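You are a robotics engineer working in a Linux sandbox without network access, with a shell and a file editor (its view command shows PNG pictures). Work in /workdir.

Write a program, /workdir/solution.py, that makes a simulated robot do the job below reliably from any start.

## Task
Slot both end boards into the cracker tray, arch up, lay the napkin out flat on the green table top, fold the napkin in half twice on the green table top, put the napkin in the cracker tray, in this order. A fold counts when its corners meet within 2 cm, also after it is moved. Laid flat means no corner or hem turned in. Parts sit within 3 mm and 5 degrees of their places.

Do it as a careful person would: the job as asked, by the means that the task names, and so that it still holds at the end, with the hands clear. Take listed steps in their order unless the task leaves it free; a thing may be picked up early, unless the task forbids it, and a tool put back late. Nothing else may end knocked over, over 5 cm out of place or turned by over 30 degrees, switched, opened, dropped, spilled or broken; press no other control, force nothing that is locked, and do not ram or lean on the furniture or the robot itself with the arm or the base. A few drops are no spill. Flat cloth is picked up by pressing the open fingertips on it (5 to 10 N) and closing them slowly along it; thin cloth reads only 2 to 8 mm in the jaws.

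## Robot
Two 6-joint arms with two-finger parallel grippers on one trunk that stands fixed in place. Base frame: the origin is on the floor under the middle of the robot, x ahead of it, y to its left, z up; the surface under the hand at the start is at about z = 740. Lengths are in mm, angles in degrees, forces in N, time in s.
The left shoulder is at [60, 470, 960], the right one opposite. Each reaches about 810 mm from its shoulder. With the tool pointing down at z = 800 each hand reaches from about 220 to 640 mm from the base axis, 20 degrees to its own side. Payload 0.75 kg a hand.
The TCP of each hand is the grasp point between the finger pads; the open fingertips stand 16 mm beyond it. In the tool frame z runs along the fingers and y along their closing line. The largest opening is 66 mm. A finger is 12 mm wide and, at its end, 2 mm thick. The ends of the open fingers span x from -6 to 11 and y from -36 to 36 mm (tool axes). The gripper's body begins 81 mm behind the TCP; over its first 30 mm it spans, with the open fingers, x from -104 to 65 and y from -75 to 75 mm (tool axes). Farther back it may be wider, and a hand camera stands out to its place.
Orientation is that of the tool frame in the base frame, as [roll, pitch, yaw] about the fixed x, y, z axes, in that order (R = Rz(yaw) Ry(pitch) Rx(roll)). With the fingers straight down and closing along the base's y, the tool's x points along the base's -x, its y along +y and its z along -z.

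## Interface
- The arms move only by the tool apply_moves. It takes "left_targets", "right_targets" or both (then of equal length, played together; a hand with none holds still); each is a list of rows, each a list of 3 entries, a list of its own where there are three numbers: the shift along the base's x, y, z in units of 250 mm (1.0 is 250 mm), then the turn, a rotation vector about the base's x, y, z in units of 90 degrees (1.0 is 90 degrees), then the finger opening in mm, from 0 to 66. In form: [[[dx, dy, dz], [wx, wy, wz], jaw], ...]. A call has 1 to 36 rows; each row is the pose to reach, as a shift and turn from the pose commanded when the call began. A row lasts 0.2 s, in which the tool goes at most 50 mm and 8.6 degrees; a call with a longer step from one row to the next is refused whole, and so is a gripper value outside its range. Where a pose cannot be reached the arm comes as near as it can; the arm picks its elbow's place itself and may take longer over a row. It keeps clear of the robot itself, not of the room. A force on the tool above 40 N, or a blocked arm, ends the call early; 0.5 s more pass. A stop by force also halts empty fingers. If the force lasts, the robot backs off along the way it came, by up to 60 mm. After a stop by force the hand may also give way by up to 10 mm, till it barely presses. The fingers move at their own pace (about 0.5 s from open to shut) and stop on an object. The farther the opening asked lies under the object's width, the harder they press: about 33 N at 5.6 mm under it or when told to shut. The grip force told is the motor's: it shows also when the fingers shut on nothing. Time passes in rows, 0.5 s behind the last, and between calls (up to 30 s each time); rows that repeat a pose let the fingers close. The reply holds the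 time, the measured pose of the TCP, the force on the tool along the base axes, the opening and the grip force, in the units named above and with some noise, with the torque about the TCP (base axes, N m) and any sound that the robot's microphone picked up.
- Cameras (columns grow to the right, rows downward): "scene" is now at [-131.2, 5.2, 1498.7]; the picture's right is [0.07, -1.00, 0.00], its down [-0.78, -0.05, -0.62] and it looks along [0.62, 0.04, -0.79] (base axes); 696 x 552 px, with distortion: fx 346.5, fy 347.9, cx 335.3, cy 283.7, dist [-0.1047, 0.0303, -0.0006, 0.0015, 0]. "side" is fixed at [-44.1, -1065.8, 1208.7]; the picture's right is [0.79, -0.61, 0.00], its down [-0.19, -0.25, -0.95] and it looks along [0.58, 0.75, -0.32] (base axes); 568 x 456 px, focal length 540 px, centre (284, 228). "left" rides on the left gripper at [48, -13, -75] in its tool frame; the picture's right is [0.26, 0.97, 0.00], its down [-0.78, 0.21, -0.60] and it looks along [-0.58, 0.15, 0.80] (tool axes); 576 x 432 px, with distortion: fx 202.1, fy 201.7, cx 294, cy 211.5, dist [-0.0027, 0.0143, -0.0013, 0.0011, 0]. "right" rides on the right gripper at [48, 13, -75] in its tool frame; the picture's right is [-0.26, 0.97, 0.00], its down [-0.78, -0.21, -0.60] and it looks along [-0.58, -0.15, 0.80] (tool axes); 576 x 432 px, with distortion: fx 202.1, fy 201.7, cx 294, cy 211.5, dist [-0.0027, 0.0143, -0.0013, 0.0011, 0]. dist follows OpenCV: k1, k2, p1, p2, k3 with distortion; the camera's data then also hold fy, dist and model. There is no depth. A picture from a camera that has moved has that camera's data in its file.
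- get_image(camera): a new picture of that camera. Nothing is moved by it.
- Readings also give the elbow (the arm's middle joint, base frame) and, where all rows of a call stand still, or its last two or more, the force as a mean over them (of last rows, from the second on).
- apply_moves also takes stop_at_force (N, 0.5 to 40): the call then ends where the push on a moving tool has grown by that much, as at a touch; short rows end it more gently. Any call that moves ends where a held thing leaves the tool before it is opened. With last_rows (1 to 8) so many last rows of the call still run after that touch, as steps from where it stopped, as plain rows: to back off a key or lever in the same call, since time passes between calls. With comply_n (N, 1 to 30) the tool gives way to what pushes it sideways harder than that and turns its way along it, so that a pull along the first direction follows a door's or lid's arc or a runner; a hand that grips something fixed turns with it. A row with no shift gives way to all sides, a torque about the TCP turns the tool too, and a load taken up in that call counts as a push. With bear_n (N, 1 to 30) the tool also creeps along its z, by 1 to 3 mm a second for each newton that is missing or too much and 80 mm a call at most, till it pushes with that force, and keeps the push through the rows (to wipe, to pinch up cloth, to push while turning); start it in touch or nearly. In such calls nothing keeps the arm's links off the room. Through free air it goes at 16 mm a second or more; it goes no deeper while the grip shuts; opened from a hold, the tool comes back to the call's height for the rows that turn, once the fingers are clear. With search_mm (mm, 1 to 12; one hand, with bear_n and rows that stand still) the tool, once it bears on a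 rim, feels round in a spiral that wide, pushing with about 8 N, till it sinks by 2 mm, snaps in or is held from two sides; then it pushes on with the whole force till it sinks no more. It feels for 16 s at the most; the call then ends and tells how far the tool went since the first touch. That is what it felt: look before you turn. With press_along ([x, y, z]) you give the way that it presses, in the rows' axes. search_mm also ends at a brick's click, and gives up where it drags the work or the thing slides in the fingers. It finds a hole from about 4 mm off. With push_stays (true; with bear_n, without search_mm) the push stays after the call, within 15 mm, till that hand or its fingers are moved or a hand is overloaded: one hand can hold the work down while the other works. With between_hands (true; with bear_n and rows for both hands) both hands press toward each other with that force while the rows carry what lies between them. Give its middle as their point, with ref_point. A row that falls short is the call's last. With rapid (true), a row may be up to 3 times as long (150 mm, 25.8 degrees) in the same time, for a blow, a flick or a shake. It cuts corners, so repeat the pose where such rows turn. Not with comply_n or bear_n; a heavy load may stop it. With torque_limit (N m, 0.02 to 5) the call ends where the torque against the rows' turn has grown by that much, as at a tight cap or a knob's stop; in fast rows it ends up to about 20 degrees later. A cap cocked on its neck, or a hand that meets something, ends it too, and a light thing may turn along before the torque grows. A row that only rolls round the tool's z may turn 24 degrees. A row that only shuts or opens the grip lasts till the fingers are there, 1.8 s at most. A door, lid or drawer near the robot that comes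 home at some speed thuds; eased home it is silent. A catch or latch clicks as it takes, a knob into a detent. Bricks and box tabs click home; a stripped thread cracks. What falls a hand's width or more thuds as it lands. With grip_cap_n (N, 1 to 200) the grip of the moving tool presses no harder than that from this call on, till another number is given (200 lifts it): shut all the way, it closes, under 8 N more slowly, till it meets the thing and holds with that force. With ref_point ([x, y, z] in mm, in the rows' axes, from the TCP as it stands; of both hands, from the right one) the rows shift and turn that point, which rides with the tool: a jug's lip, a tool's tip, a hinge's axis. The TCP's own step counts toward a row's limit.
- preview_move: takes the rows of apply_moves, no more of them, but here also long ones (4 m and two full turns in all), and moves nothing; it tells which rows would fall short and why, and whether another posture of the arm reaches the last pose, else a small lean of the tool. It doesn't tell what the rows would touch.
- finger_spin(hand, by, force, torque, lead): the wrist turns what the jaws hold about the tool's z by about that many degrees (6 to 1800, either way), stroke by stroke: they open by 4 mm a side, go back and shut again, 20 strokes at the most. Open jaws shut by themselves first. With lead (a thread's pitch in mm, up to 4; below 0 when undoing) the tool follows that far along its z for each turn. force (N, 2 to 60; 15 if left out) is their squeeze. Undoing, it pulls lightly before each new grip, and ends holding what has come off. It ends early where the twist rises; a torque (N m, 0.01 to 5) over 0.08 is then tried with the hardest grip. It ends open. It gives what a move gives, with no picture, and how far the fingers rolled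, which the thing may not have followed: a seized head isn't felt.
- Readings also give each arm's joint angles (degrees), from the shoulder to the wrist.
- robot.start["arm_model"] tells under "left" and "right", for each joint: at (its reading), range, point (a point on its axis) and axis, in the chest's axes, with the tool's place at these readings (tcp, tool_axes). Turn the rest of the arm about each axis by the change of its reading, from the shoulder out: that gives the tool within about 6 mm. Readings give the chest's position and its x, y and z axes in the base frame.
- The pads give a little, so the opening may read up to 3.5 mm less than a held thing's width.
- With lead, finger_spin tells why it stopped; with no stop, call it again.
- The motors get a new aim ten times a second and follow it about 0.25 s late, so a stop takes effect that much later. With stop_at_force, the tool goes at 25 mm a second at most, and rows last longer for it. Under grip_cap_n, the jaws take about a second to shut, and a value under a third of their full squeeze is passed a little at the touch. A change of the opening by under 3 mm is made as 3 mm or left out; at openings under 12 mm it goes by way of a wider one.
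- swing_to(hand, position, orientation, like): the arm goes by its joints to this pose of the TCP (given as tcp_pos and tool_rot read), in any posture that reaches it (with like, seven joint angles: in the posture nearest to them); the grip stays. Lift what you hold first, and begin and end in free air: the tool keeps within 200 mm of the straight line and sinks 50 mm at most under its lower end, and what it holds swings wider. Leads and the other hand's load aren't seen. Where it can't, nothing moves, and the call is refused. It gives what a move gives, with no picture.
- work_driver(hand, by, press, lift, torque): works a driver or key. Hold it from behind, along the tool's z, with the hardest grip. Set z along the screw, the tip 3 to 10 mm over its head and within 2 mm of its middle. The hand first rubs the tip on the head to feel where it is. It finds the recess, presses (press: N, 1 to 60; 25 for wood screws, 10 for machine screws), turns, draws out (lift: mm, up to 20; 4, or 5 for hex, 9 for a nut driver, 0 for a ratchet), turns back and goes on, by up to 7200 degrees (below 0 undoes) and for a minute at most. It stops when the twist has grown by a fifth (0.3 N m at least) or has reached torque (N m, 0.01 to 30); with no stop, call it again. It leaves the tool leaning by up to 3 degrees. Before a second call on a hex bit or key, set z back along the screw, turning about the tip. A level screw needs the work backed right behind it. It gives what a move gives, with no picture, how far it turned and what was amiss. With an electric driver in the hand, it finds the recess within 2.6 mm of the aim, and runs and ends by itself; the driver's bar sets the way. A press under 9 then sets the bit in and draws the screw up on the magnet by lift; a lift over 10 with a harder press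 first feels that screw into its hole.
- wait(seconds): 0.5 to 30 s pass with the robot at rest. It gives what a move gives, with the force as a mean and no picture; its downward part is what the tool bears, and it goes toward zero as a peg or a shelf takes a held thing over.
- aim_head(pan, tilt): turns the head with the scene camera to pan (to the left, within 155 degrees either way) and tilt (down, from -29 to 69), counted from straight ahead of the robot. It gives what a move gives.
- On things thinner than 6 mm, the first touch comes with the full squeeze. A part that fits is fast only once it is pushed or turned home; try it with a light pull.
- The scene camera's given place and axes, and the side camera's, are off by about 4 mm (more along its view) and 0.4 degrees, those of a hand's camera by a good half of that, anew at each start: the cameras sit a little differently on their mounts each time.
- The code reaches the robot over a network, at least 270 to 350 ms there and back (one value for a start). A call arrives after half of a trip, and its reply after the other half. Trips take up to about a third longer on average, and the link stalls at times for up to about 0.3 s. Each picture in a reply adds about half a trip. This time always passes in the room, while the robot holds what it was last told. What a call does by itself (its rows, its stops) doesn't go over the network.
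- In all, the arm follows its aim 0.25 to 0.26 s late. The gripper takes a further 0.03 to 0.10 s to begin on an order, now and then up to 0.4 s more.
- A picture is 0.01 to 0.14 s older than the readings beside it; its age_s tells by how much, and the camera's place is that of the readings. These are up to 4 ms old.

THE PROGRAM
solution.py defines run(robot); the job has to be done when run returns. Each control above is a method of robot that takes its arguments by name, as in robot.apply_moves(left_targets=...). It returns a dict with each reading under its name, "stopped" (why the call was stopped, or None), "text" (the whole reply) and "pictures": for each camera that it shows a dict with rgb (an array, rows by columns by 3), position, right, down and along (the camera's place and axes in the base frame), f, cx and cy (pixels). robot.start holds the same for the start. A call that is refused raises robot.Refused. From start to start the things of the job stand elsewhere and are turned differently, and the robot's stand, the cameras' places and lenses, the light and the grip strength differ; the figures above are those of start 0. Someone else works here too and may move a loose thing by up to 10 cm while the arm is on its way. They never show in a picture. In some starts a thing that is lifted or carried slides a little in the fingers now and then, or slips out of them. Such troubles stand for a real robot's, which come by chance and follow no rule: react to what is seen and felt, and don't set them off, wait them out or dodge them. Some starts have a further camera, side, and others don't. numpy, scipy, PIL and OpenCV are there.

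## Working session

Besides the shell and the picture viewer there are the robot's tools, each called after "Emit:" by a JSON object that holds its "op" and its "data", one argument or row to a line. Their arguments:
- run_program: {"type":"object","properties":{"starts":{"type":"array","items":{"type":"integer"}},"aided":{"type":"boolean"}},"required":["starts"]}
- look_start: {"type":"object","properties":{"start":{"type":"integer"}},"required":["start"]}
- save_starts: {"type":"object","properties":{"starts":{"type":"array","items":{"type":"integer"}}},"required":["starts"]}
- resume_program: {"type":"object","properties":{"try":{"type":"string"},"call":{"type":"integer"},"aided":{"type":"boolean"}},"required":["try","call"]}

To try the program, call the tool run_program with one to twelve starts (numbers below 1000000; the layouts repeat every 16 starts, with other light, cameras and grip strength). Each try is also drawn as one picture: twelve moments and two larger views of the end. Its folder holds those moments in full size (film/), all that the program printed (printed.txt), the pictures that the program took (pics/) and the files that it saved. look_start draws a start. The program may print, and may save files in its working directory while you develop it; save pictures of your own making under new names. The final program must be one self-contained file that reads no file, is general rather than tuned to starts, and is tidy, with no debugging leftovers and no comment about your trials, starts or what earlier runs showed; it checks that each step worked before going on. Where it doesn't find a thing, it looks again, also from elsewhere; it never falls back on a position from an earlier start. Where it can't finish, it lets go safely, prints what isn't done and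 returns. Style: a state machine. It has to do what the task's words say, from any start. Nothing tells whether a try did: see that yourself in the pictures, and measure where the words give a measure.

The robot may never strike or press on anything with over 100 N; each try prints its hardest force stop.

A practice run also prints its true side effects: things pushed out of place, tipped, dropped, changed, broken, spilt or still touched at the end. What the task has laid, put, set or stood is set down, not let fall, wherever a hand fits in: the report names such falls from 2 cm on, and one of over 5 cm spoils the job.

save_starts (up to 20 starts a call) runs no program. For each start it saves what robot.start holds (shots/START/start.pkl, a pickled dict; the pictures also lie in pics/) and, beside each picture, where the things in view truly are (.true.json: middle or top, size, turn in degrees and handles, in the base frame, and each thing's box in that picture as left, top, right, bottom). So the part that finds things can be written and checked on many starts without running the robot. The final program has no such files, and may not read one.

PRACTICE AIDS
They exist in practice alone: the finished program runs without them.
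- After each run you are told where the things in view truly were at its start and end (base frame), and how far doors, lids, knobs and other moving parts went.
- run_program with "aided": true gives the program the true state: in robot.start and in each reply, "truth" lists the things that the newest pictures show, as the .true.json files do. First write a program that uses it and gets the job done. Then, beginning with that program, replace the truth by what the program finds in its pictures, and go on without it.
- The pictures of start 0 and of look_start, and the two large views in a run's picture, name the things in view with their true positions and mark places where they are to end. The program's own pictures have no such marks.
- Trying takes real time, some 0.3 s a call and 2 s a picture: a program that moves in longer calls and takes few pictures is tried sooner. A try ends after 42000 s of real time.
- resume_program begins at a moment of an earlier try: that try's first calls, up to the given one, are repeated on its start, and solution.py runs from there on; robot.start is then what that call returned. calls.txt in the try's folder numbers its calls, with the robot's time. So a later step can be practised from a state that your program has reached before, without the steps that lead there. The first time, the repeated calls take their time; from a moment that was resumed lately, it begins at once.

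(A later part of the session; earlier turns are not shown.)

```bash
cd /workdir; ls; wc -l src/*.py dev/*.py
```

```text
build.sh
dev
pics
runs
shots
solution.py
src
start0
v
   122 src/a_geom.py
   286 src/b_fit.py
   241 src/c_robot.py
   204 src/d_survey.py
   129 src/e_reach.py
   210 src/f_boards.py
   234 src/g_cloth.py
   128 src/h_job.py
    50 dev/base0.py
    74 dev/common.py
    34 dev/e1.py
    26 dev/e10.py
    22 dev/e11.py
     2 dev/e12.py
     3 dev/e13.py
    61 dev/e2.py
    23 dev/e3.py
    12 dev/e4.py
    10 dev/e5.py
    10 dev/e6.py
    22 dev/e7.py
    13 dev/e8.py
    11 dev/e9.py
    49 dev/harness.py
     9 dev/m.py
     7 dev/m2.py
    18 dev/models0.py
    29 dev/t1.py
     8 dev/t10.py
    15 dev/t11.py
    16 dev/t12.py
    13 dev/t13.py
     9 dev/t14.py
    15 dev/t15.py
    13 dev/t16.py
    14 dev/t17.py
     8 dev/t18.py
    15 dev/t19.py
    16 dev/t2.py
    12 dev/t20.py
     9 dev/t21.py
    11 dev/t22.py
    40 dev/t23.py
     7 dev/t24.py
    10 dev/t25.py
     9 dev/t26.py
     6 dev/t27.py
     4 dev/t28.py
     9 dev/t29.py
    14 dev/t3.py
    21 dev/t4.py
    17 dev/t5.py
    41 dev/t6.py
    35 dev/t7.py
    44 dev/t8.py
    12 dev/t9.py
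    60 dev/trace.py
    20 dev/u.py
    54 dev/v.py
  2616 total
```

```bash
cd /workdir; cat src/a_geom.py src/b_fit.py src/c_robot.py
```

```text
"""Assembles the cracker tray, lays the napkin flat, folds it twice and puts it in the tray."""
import itertools
import math

import cv2
import numpy as np
from scipy import ndimage, optimize, spatial
from scipy.spatial.transform import Rotation

# ---------------------------------------------------------------- geometry (mm, degrees)

TABLE_Z = 740.0
UP = np.array([0.0, 0.0, 1.0])


def unit(v):
    v = np.asarray(v, float)
    return v / max(np.linalg.norm(v), 1e-9)


def heading(angle):
    """Level unit vector at this angle from the base's x."""
    return np.array([math.cos(math.radians(angle)), math.sin(math.radians(angle)), 0.0])


def bearing(v):
    return math.degrees(math.atan2(v[1], v[0]))


def wrap(angle, period=360.0):
    return (angle + period / 2) % period - period / 2


def turn(vector):
    """Rotation matrix of a rotation vector."""
    return cv2.Rodrigues(np.radians(np.asarray(vector, float)))[0]


def turn_vector(matrix):
    return Rotation.from_matrix(matrix).as_rotvec(degrees=True)


def rot_x(angle):
    c, s = math.cos(math.radians(angle)), math.sin(math.radians(angle))
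    return np.array([[1, 0, 0], [0, c, -s], [0, s, c]])


def rot_y(angle):
    c, s = math.cos(math.radians(angle)), math.sin(math.radians(angle))
    return np.array([[c, 0, s], [0, 1, 0], [-s, 0, c]])


def rot_z(angle):
    c, s = math.cos(math.radians(angle)), math.sin(math.radians(angle))
    return np.array([[c, -s, 0], [s, c, 0], [0, 0, 1]])


def pose(position=(0, 0, 0), rotation=None):
    out = np.eye(4)
    out[:3, 3] = position
    if rotation is not None:
        out[:3, :3] = rotation
    return out


def inverse(T):
    return pose(-T[:3, :3].T @ T[:3, 3], T[:3, :3].T)


def apply(T, points):
    return np.asarray(points, float) @ T[:3, :3].T + T[:3, 3]


def shifted(T, shift):
    return pose(T[:3, 3] + shift, T[:3, :3])


def blend(A, B, part):
    """The pose this part of the way from A to B."""
    swing = turn_vector(B[:3, :3] @ A[:3, :3].T)
    return pose(A[:3, 3] + part * (B[:3, 3] - A[:3, 3]), turn(part * swing) @ A[:3, :3])


def apart(A, B):
    """Distance and angle between two poses."""
    return np.linalg.norm(A[:3, 3] - B[:3, 3]), np.linalg.norm(turn_vector(A[:3, :3] @ B[:3, :3].T))


def yaw_of(T):
    return bearing(T[:3, 0])


# ---------------------------------------------------------------- arm kinematics

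SHOULDER = {"left": np.array([60.0, 470.0, 960.0]), "right": np.array([60.0, -470.0, 960.0])}
UPPER_ARM = np.array([60.0, 0.0, 300.0])
FOREARM, WRIST_TO_TCP, TIP = 300.0, 199.7, 16.0
JOINT_LOW = np.array([-175.0, -104.0, 14.0, -175.0, -105.0, -175.0])
JOINT_HIGH = np.array([175.0, 70.0, 178.0, 175.0, 126.0, 175.0])


def forward(hand, q):
    upper = rot_z(q[0]) @ rot_y(q[1])
    fore = upper @ rot_y(q[2])
    tool = fore @ rot_z(q[3]) @ rot_y(q[4]) @ rot_z(q[5])
    return pose(SHOULDER[hand] + upper @ UPPER_ARM + FOREARM * fore[:, 2] + WRIST_TO_TCP * tool[:, 2], tool)


def joints_for(hand, T):
    """Joint angles (elbow up, wrist unflipped) for a tool pose, or None beyond the arm's length."""
    wrist = T[:3, 3] - WRIST_TO_TCP * T[:3, 2] - SHOULDER[hand]
    upper, crank = np.linalg.norm(UPPER_ARM), math.degrees(math.atan2(UPPER_ARM[0], UPPER_ARM[2]))
    cosine = (wrist @ wrist - upper ** 2 - FOREARM ** 2) / (2 * upper * FOREARM)
    if abs(cosine) > 1:
        return None
    bend = math.acos(cosine)
    rise = math.atan2(math.hypot(wrist[0], wrist[1]), wrist[2]) - math.atan2(
        FOREARM * math.sin(bend), upper + FOREARM * cosine)
    q = [bearing(wrist), math.degrees(rise) - crank, math.degrees(bend) + crank]
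    M = (rot_z(q[0]) @ rot_y(q[1] + q[2])).T @ T[:3, :3]
    return np.array(q + [bearing(M[:, 2]), math.degrees(math.acos(np.clip(M[2, 2], -1, 1))),
                         bearing([-M[2, 0], M[2, 1]])])


# ---------------------------------------------------------------- pictures and fitting of solid models

class Play:
    """An unknown small shift and turn, and how large (mm, degrees) it may be."""

    def __init__(self, shift=0.0, twist=0.0):
        self.spread = np.maximum(np.r_[np.broadcast_to(shift, 3), np.broadcast_to(twist, 3)], 1e-3)
        self.change, self.error = np.zeros(6), self.spread

    @property
    def matrix(self):
        return pose(self.change[:3], turn(self.change[3:]))


class Frame:
    """A pose to be estimated: a guess in its parent's axes, and the play that it has."""

    def __init__(self, guess, play=None, parent=None):
        self.guess, self.play, self.parent = guess, play, parent

    @property
    def local(self):
        return self.guess if self.play is None else self.guess @ self.play.matrix

    @property
    def world(self):
        return self.local if self.parent is None else self.parent.world @ self.local

    def chain(self):
        """This frame and its ancestors, as far as they have play."""
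        return [self] * (self.play is not None) + ([] if self.parent is None else self.parent.chain())


class Shot:
    """One picture, its lens and the frame of its camera."""

    def __init__(self, picture, frame):
        self.frame = frame
        self.rgb = np.asarray(picture["rgb"], np.float32)
        self.focal = np.array([picture["f"], picture.get("fy", picture["f"])], float)
        self.centre = np.array([picture["cx"], picture["cy"]], float)
        self.dist = np.asarray(picture.get("dist", np.zeros(5)), float)
        self.hand = None
        self.hidden = np.zeros(self.rgb.shape[:2], np.uint8)
        self.smooth = cv2.GaussianBlur(self.rgb, (0, 0), 0.7)
        log = np.log(self.smooth + 4)
        red, yellow, light = log[..., 0] - log[..., 1], log[..., 1] - log[..., 2], self.smooth[..., 1]
        lit = light > 45
        green = lit & (red < np.percentile(red[lit], 2) + 0.07) if lit.any() else ~lit
        self.table_rgb = np.median(self.smooth[green], axis=0)
        self.red = red - np.median(red[green])
        self.yellow = yellow - np.median(yellow[green])
        self.light = light / np.median(light[green])

    def lens(self, local):
        """Pixels of points given in the camera's axes."""
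        x, y = (local[..., :2] / np.maximum(local[..., 2:], 1.0)).T
        k1, k2, p1, p2, _ = self.dist
        r = np.minimum(x * x + y * y, 3.5)
        k = 1 + k1 * r + k2 * r * r
        bent = [x * k + 2 * p1 * x * y + p2 * (r + 2 * x * x), y * k + 2 * p2 * x * y + p1 * (r + 2 * y * y)]
        return np.array(bent).T * self.focal + self.centre

    def pixels(self, points):
        return self.lens(apply(inverse(self.frame.world), points))

    def rays(self, pixels):
        K = np.array([[self.focal[0], 0, self.centre[0]], [0, self.focal[1], self.centre[1]], [0, 0, 1]])
        flat = cv2.undistortPoints(np.asarray(pixels, float).reshape(-1, 1, 2), K, self.dist)[:, 0]
        return np.c_[flat, np.ones(len(flat))] @ self.frame.world[:3, :3].T

    def on_level(self, pixels, z=TABLE_Z):
        eye, rays = self.frame.world[:3, 3], self.rays(pixels)
        return eye + rays * ((z - eye[2]) / np.minimum(rays[:, 2], -1e-3))[:, None]

    def sample(self, image, pixels, outside=0):
        pixels = np.asarray(pixels, np.float32)
        return cv2.remap(image, pixels[..., 0], pixels[..., 1], cv2.INTER_LINEAR,
                         borderMode=cv2.BORDER_CONSTANT, borderValue=outside)

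    def clear(self, pixels):
        """Which of these pixels lie in the picture and are not covered by the robot."""
        return self.sample(self.hidden, pixels, 255) == 0

    def hide(self, points, margin):
        """Marks the outline of a convex part of the robot as covered."""
        local = apply(inverse(self.frame.world), points)
        local[:, 2] = np.maximum(local[:, 2], 12.0)
        hull = cv2.convexHull(np.clip(self.lens(local), -3000, 3000).astype(np.int32))
        cv2.fillConvexPoly(self.hidden, hull, 255)
        cv2.polylines(self.hidden, [hull], True, 255, 2 * margin)

    def trim_hidden(self):
        """Frees the marked pixels that plainly do not show the robot's dark grey."""
        red = cv2.GaussianBlur(self.red, (0, 0), 1.0)
        grey = (self.hidden > 0) & ((np.abs(red - 0.16) < 0.115) | (self.light < 0.13))
        self.hidden &= 255 * grown(grown(grey, -2), 5).astype(np.uint8)


def grown(mask, cells):
    """The mask grown, or shrunk, by this many cells."""
    disc = cv2.getStructuringElement(cv2.MORPH_ELLIPSE, (2 * round(abs(cells)) + 1,) * 2)
    return (cv2.dilate if cells > 0 else cv2.erode)(mask.astype(np.uint8), disc) > 0


def box(xs, ys, zs):
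    return np.array([[x, y, z] for x in xs for y in ys for z in zs], float)


class Solid:
    """A union of convex parts, with points spread along its edges."""

    def __init__(self, parts, pitch=5.0, above=-np.inf):
        self.parts, self.planes, ends = parts, [], []
        for part in parts:
            hull = spatial.ConvexHull(part)
            self.planes.append(np.unique(hull.equations.round(6), axis=0))
            for i, others in enumerate(hull.neighbors):
                for j in others:
                    if j > i and hull.equations[i, :3] @ hull.equations[j, :3] < 0.995:
                        ends.append(part[np.intersect1d(hull.simplices[i], hull.simplices[j])])
        points, along = [], []
        for a, b in ends:
            length = np.linalg.norm(b - a)
            count = max(int(length / pitch), 2 if length > 7 else 1)
            points += [a + (b - a) * (k + 0.5) / count for k in range(count)]
            along += [unit(b - a)] * count
        points, along = np.array(points), np.array(along)
        first = np.array([unit(np.cross(a, [0.31, 0.57, 0.76])) for a in along])
        filled = sum(self.distance(points + 0.2 * (math.cos(a) * first + math.sin(a) * np.cross(along, first))) < 0
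                     for a in np.arange(48) * math.pi / 24 + 0.01) / 48
        ridge = (filled < 0.485) & (points[:, 2] > above)
        self.points, self.along = points[ridge], along[ridge]

    def distance(self, points):
        """How far, at least, each point lies outside the solid."""
        return np.min([(points @ p[:, :3].T + p[:, 3]).max(axis=1) for p in self.planes], axis=0)

    def depth(self, eye, rays):
        """For each ray the multiple of it at which it enters the solid (inf where it misses)."""
        nearest = np.full(len(rays), np.inf)
        for planes in self.planes:
            rate = rays @ planes[:, :3].T
            rate[np.abs(rate) < 1e-9] = 1e-9
            cross = -(planes[:, :3] @ eye + planes[:, 3]) / rate
            enter = np.where(rate < 0, cross, 0).max(axis=1)
            leave = np.where(rate > 0, cross, np.inf).min(axis=1)
            nearest = np.where(enter < leave, np.minimum(nearest, enter), nearest)
        return nearest


class Body:
    """A solid at a frame."""

    def __init__(self, solid, frame):
        self.solid, self.frame = solid, frame

    def depth(self, eye, rays):
        back = inverse(self.frame.world)
        return self.solid.depth(apply(back, eye), rays @ back[:3, :3].T)

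    def clearance(self, points):
        return self.solid.distance(apply(inverse(self.frame.world), points)).min()


class Edges:
    """The edge points of a body that one picture can show, and where the picture has them."""

    def __init__(self, shot, body, scene):
        self.shot, self.body = shot, body
        T, camera = body.frame.world, shot.frame.world
        points, eye = apply(T, body.solid.points), camera[:3, 3]
        along = body.solid.along @ T[:3, :3].T
        rays, at = points - eye, shot.pixels(points)
        tangent = shot.pixels(points + along) - at
        stretch = np.linalg.norm(tangent, axis=1)
        keep = (rays @ camera[:3, 2] > 15) & shot.clear(at[None])[0]
        keep &= stretch > 0.25 * shot.focal[0] / np.linalg.norm(rays, axis=1)
        keep &= np.min([b.depth(eye, rays) for b in scene], axis=0) > 1 - 0.6 / np.linalg.norm(rays, axis=1)
        self.local, self.at = body.solid.points[keep], at[keep]
        self.tangent = tangent[keep] / stretch[keep, None]
        self.normal = self.tangent[:, ::-1] * [1, -1]
        self.density = np.minimum(stretch[keep] * 2.5, 1.0)
        self.scene, self.found, self.weight = scene, self.at, np.zeros(len(self.at))

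    def profiles(self, image, steps):
        spots = self.at[:, None] + steps[None, :, None] * self.normal[:, None]
        values = sum(self.shot.sample(image, spots + k * self.tangent[:, None]) for k in (-1, 0, 1)) / 3
        return values, self.shot.clear(spots)

    def seek_outline(self, reach, likeness):
        """Finds where the outline leaves the body's colour."""
        eye = self.shot.frame.world[:3, 3]
        free = [np.isinf(np.min([b.depth(eye, self.shot.rays(self.at + side * 2.0 * self.normal))
                                 for b in self.scene], axis=0)) for side in (1, -1)]
        self.normal = self.normal * np.where(free[0], 1, -1)[:, None]
        steps = np.arange(-reach - 3, reach + 3.1)
        values, clear = self.profiles(likeness, steps)
        drop = ndimage.correlate1d(values, np.array([1, 1, 1, 0, -1, -1, -1]) / 3, axis=1)
        drop = np.where(ndimage.minimum_filter1d(clear, 7, axis=1), drop, 0)[:, 3:-3]
        best = np.argmax(drop * (1 - 0.4 * (steps[3:-3] / reach) ** 2), axis=1)
        self.found = self.at + steps[3:-3][best, None] * self.normal
        self.weight = (free[0] != free[1]) * (drop[np.arange(len(best)), best] > 0.35) * self.density

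    def seek_edge(self, reach):
        """Finds the nearest clear step in colour or brightness."""
        steps = np.arange(-reach - 1.0, reach + 1.01, 0.5)
        values, clear = self.profiles(self.shot.smooth, steps)
        step = (values[:, 2:] - values[:, :-2]) / (np.median(values[..., 1], axis=1)[:, None, None] + 30)
        size = np.sqrt(step.mean(axis=2) ** 2 + 4 * (step[..., 0] - step[..., 1]) ** 2)
        left, mid, right = size[:, :-2], size[:, 1:-1], size[:, 2:]
        peak = (mid > left) & (mid >= right) & ndimage.minimum_filter1d(clear, 5, axis=1)[:, 2:-2]
        offset = steps[2:-2] + 0.25 * (right - left) / np.maximum(2 * mid - left - right, 1e-6)
        score = np.where(peak, np.sqrt(mid) / (1 + (offset / (0.6 * reach)) ** 2), 0)
        rows, best = np.arange(len(score)), np.argmax(score, axis=1)
        self.found = self.at + np.where(peak, offset, 0)[rows, best, None] * self.normal
        self.weight = peak[rows, best] * np.clip((mid[rows, best] - 0.015) / 0.05, 0, 1) * self.density

    def misses(self):
        at = self.shot.pixels(apply(self.body.frame.world, self.local))
        return np.sum((at - self.found) * self.normal, axis=1)

    def agreement(self, within=0.8):
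        """The share of the edge points that the picture confirms."""
        hit = (self.weight > 0.3 * self.density) & (np.abs(self.misses()) < within)
        return float(np.sum(hit * self.density) / max(np.sum(self.density), 12.0))

    def slopes(self, plays):
        """How the misses change with the plays."""
        points = apply(self.body.frame.world, self.local)
        at = self.shot.pixels(points)
        pull = np.stack([np.sum((self.shot.pixels(points + 0.1 * e) - at) * self.normal, axis=1) / 0.1
                         for e in np.eye(3)], axis=1)
        J = np.zeros((len(points), 6 * len(plays)))
        for sign, chain in ((1, self.body.frame.chain()), (-1, self.shot.frame.chain())):
            for frame in chain:
                k, T = 6 * plays.index(frame.play), frame.world
                J[:, k:k + 3] += sign * pull @ T[:3, :3] @ turn(frame.play.change[3:]).T
                J[:, k + 3:k + 6] += sign * np.radians(np.cross(points - T[:3, 3], pull) @ T[:3, :3])
        return J


def adjust(measures, scale):
    """Takes up the plays so that the measures' misses (of about this size in pixels) get least."""
    plays = list(dict.fromkeys(f.play for m in measures for f in m.shot.frame.chain() + m.body.frame.chain()))
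    if not plays:
        return
    prior = 1 / np.concatenate([p.spread for p in plays]) ** 2
    for _ in range(4):
        H, g = np.diag(prior), prior * np.concatenate([p.change for p in plays])
        for measure in measures:
            miss, J = measure.misses(), measure.slopes(plays)
            weight = measure.weight / (1 + (miss / scale) ** 2) ** 2 / (1.5 * scale) ** 2
            H, g = H + J.T @ (J * weight[:, None]), g + J.T @ (weight * miss)
        doubt = np.linalg.inv(H)
        for play, step, error in zip(plays, (doubt @ g).reshape(-1, 6), np.sqrt(np.diag(doubt)).reshape(-1, 6)):
            play.change, play.error = play.change - step, error


def wood_likeness(shot):
    return np.clip((shot.red - 0.10) / 0.18, 0, 1)


def board_likeness(shot):
    return wood_likeness(shot) * np.clip((0.8 - shot.light) / 0.25, 0, 1)


def finger_likeness(shot):
    return np.clip((0.62 - shot.light) / 0.25, 0, 1)


def fit(shots, bodies, others=(), outline=(), edge=(3, 2, 1.5), likeness=wood_likeness):
    """Fits the bodies to the pictures: first by their outlines, then by all edges, within these reaches."""
    scene, measures = list(bodies) + list(others), []
    for coarse, reach in [(True, r) for r in outline] + [(False, r) for r in edge]:
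        measures = [m for m in (Edges(s, b, scene) for s in shots for b in bodies) if len(m.at)]
        for measure in measures:
            if coarse:
                measure.seek_outline(reach, likeness(measure.shot))
            else:
                measure.seek_edge(reach)
        adjust(measures, reach * (0.6 if coarse else 0.4))
    found = {(m.shot, m.body): m.agreement() for m in measures}
    return np.array([[found.get((s, b), 0.0) for b in bodies] for s in shots])


# ---------------------------------------------------------------- the robot

class Setback(Exception):
    """A step did not work out; the state machine looks again and decides what to do."""


JOINT_AXES = (2, 1, 1, 2, 1, 2)
PAD_X = 4.2
CAMERA_AT = np.array([48.0, 0.0, -75.0])
BLADE = np.vstack([box([-1.0, 9.4], [0.0, 0.8], [TIP]),
                   [[-17.2, 4.4, -30], [22.5, 4.4, -30], [-13.0, 20.0, -30], [17.4, 23.5, -30]]])
FINGER_COVER = [np.vstack([box([-1, 10], [0, 2], [TIP]), box([-25], [6, 12], [-54]),
                           box([22], [4, 24], [-32]), box([24], [4, 30], [-62])]),
                np.vstack([box([-25, 22], [6, 58], [-70, -40]), box([31], [8, 44], [-70, -46])])]
HAND_COVER = [box([-35, 65], [-78, 78], [-125, -68]), box([-110, 40], [-35, 35], [-215, -100])]


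def command_for(q, side):
    """What the soft joints must be told so as to stand at q, on this side (-1 to 1) of their dead bands."""
    upper = rot_y(q[1])
    fore = upper @ rot_y(q[2])
    levers = np.array([upper[0] @ UPPER_ARM, FOREARM * fore[0, 2],
                       WRIST_TO_TCP * (fore @ rot_z(q[3]) @ rot_y(q[4]))[0, 2]]) / FOREARM
    shoulder, elbow = levers @ [1.0, 0.7, 0.3], levers @ [0.0, 1.0, 0.45]
    return q - [0, shoulder, 0.68 * elbow, 0, 0, 0] + side * [0.25, 0.18 + 0.43 * abs(shoulder), 0.5, 0.15, 0.22, 0.2]


def finger_parts(parts, gap):
    return [(part + [0, gap / 2, 0]) * [1, side, 1] for side in (1, -1) for part in parts]


def tool_pose(point, yaw, lean=0.0, toward=None):
    """The tool with its x toward the bearing yaw and its fingers leaning toward another (or the same) bearing."""
    toward = yaw if toward is None else toward
    return pose(point, turn(-heading(toward + 90) * lean) @ rot_z(yaw + 180) @ rot_y(180))


def tool_yaw(T):
    """The yaw that tool_pose was given for this pose."""
    axis = np.cross(T[:3, 2], -UP)
    return yaw_of(turn(unit(axis) * math.degrees(math.acos(np.clip(-T[2, 2], -1, 1)))) @ T[:3, :3])


def viewing_pose(target, eye, yaw, slant=0.0):
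    """The tool with its camera at eye and the target this many degrees off the fingers' line, toward the tool's -x."""
    start = tool_pose((0, 0, 0), yaw, -slant, yaw + 180)[:3, :3]
    have, want = start @ rot_y(-slant)[:, 2], unit(np.asarray(target) - eye)
    rotation = turn(unit(np.cross(have, want)) * math.degrees(math.acos(np.clip(have @ want, -1, 1)))) @ start
    return pose(eye - rotation @ CAMERA_AT, rotation)


def camera_pose(picture):
    u, _, v = np.linalg.svd(np.column_stack([picture["right"], picture["down"], picture["along"]]))
    return pose(picture["position"], u @ v)


class Arm:
    """One arm: its readings, and what is known about the errors in them."""

    def __init__(self, name, reply):
        self.name, self.jaw = name, 66.0
        self.offsets, self.mount = np.zeros(6), np.eye(4)
        self.side, self.floor = np.zeros(6), 0.0
        self.read(reply)

    def read(self, reply):
        rotation = Rotation.from_euler("xyz", reply[self.name + "_tool_rot"], degrees=True).as_matrix()
        self.reading = pose(reply[self.name + "_tcp_pos"], rotation)
        self.gap, self.force = reply[self.name + "_finger_gap"], np.array(reply[self.name + "_force"], float)
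        told = np.delete(reply[self.name + "_joint angles"], 2) * ([-1, 1, 1, -1, 1, -1] if self.name == "left" else 1)
        exact = joints_for(self.name, self.reading)
        self.q = exact if exact is not None and np.abs(exact - told).max() < 1.5 else told

    @property
    def pose(self):
        return forward(self.name, self.q + self.offsets)

    @property
    def tip(self):
        return apply(self.pose, [PAD_X, 0, TIP])

    def joints(self, T):
        q = joints_for(self.name, T)
        if q is None:
            raise Setback(f"a pose is out of the {self.name} arm's reach")
        return q - self.offsets

    def slack(self, T):
        """Degrees left to the nearest joint's end or the wrist's straight posture; below 0 out of reach."""
        q = joints_for(self.name, T)
        if q is None:
            return -90.0
        q = q - self.offsets
        return min(np.min(q - JOINT_LOW), np.min(JOINT_HIGH - q), q[4] - 8.0)

    def nearest(self, T):
        """This pose, leaning outward as much as it takes to bring it within reach."""
        axis = -heading(bearing(T[:3, 3] - SHOULDER[self.name]) + 90)
        leaning = (pose(T[:3, 3], turn(axis * lean) @ T[:3, :3]) for lean in (0, 4, 8, -8, 14, -14, 22, 32))
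        return next((P for P in leaning if self.slack(P) > 1), T)

    def route(self, A, B):
        """Poses from A to B that turn about the vertical, the way that the wrist allows."""
        a, b = self.joints(A), self.joints(B)
        likely = (b - a) @ [1, 0, 0, -0.5, 0, -1]
        swing, poses = likely + wrap(tool_yaw(B) - tool_yaw(A) - likely), [A]
        for part in (0.2, 0.4, 0.6, 0.8):
            T = blend(A @ pose(rotation=A[:3, :3].T @ rot_z(part * swing) @ A[:3, :3]),
                      B @ pose(rotation=B[:3, :3].T @ rot_z((part - 1) * swing) @ B[:3, :3]), part)
            inward, plain = heading(bearing(SHOULDER[self.name] - T[:3, 3])), a + part * (b - a)
            nearer = (shifted(T, inward * step) for step in (0, 15, 30, 60, 90))
            poses.append(next((P for P in nearer if self.slack(P) > 1 and np.abs(self.joints(P) - plain).max() < 60),
                              forward(self.name, plain + self.offsets)))
        return poses + [B]

    def covers(self):
        """Convex hulls round the arm's links, in the base frame."""
        q = self.q + self.offsets
        upper = pose(SHOULDER[self.name], rot_z(q[0]) @ rot_y(q[1]))
        fore = upper @ pose(UPPER_ARM, rot_y(q[2]))
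        return ([apply(upper, box([-35, 35], [-55, 55], [-60, 330])),
                 apply(fore, box([-35, 35], [-50, 50], [-90, 130])), apply(fore, box([-38, 38], [-35, 35], [130, 330]))]
                + [apply(self.pose, part) for part in HAND_COVER + finger_parts(FINGER_COVER, self.gap)])


class Rig:
    """Moves the arms to true poses and takes pictures with calibrated cameras."""

    def __init__(self, robot):
        self.robot = robot
        self.left, self.right = Arm("left", robot.start), Arm("right", robot.start)
        self.head_error, self.head_doubt = np.eye(4), (5.0, 0.4)

    def call(self, control, **arguments):
        try:
            reply = getattr(self.robot, control)(**arguments)
        except self.robot.Refused as refusal:
            raise Setback(f"{control} was refused: {refusal}") from None
        if "left_tcp_pos" in reply:
            self.left.read(reply)
            self.right.read(reply)
        return reply

    def look(self, arm=None, shift=1.0, twist=0.4):
        """A picture from an arm's camera, or from the scene camera."""
        name = "scene" if arm is None else arm.name
        picture = self.call("get_image", camera=name)["pictures"][name]
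        if arm is None:
            shot = Shot(picture, Frame(camera_pose(picture) @ self.head_error, Play(*self.head_doubt)))
        else:
            hand = Frame(arm.pose, Play(shift, twist))
            shot = Shot(picture, Frame(inverse(arm.reading) @ camera_pose(picture) @ arm.mount, parent=hand))
            shot.hand = hand
            for part in finger_parts(FINGER_COVER, arm.gap):
                shot.hide(apply(arm.pose, part), 3)
        for other in (self.left, self.right):
            for part in other.covers() if other is not arm else ():
                shot.hide(part, 2)
        shot.trim_hidden()
        return shot

    def play(self, tracks, **options):
        """Runs one call of rows (joint angles, opening) per arm, each joint led through its dead band."""
        arguments, sides = {}, {}
        for arm, rows in tracks.items():
            start, side, last, targets = forward(arm.name, command_for(arm.q, arm.side)), arm.side, arm.q, []
            for q, jaw in rows:
                push = np.clip(np.abs(q - last) / 0.08 - 0.5, 0, 1)
                side, last = side + push * (np.sign(q - last) - side), np.where(push > 0, q, last)
                T = forward(arm.name, command_for(q, side))
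                targets.append([((T[:3, 3] - start[:3, 3]) / 250).tolist(),
                                (turn_vector(T[:3, :3] @ start[:3, :3].T) / 90).tolist(), float(jaw)])
            arguments[arm.name + "_targets"], sides[arm], arm.jaw = targets, side, rows[-1][1]
        reply = self.call("apply_moves", **arguments, **options)
        for arm, side in sides.items():
            arm.side = side
        return reply

    def run_joints(self, tracks, **options):
        count = len(next(iter(tracks.values())))
        for first in range(0, count, 36):
            reply = self.play({arm: rows[first:first + 36] for arm, rows in tracks.items()}, **options)
            if reply["stopped"]:
                break
        return reply

    def move(self, paths, jaw=None, speed=170.0, hold=0, by_joints=False, **options):
        """Moves arms together along paths of true poses, at this many mm a second at most."""
        paths = {arm: [arm.pose] + (path if isinstance(path, list) else [path]) for arm, path in paths.items()}
        tracks = {arm: [] for arm in paths}
        for leg in range(1, len(next(iter(paths.values())))):
            curves = {arm: self.curve(arm, *path[leg - 1:leg + 1], by_joints) for arm, path in paths.items()}
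            count = max(self.row_count(arm, curve, speed) for arm, curve in curves.items())
            for arm, curve in curves.items():
                opening = arm.jaw if jaw is None else jaw.get(arm, arm.jaw) if isinstance(jaw, dict) else jaw
                tracks[arm] += [(curve((k + 1) / count), opening) for k in range(count)]
        return self.run_joints({arm: rows + rows[-1:] * hold for arm, rows in tracks.items()}, **options)

    @staticmethod
    def curve(arm, A, B, by_joints):
        if by_joints:
            a, b = arm.joints(A), arm.joints(B)
            return lambda part: a + part * (b - a)
        return lambda part: arm.joints(blend(A, B, part))

    @staticmethod
    def row_count(arm, curve, speed):
        poses = [forward(arm.name, curve(part)) for part in np.linspace(0, 1, 7)]
        length, angle = 6 * np.max([apart(a, b) for a, b in zip(poses, poses[1:])], axis=0)
        return max(math.ceil(length / min(speed * 0.2, 36.0)), math.ceil(angle / 6.2), 1)

    def settle(self, goals, within=1.5, tries=2):
        """Corrects the arms until they stand this close to their goals."""
        for _ in range(tries):
            off = {arm: T for arm, T in goals.items() if np.dot(apart(arm.pose, T), [1.0, 1.5]) > within}
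            if off:
                self.move(off, speed=80)

    def travel(self, goals, jaw=None, height=900.0):
        """Takes arms to poses by way of a safe height."""
        paths = {}
        for arm, goal in goals.items():
            paths[arm] = arm.route(*(self.raised(arm, T, height) for T in (arm.pose, goal))) + [goal]
        reply = self.move(paths, jaw, by_joints=True)
        for arm, goal in goals.items():
            if reply["stopped"] or apart(arm.pose, goal)[0] > 30:
                raise Setback(f"the {arm.name} arm did not arrive")

    @staticmethod
    def raised(arm, T, height):
        for part in (1.0, 0.75, 0.5, 0.25):
            higher = shifted(T, UP * part * max(height - T[2, 3], 0))
            if arm.slack(higher) > 0:
                return higher
        return T

    def grip(self, arms, jaw, **options):
        """Opens or shuts the fingers where the hands stand."""
        return self.play({arm: [(arm.q, jaw)] * 2 for arm in arms}, **options)
```

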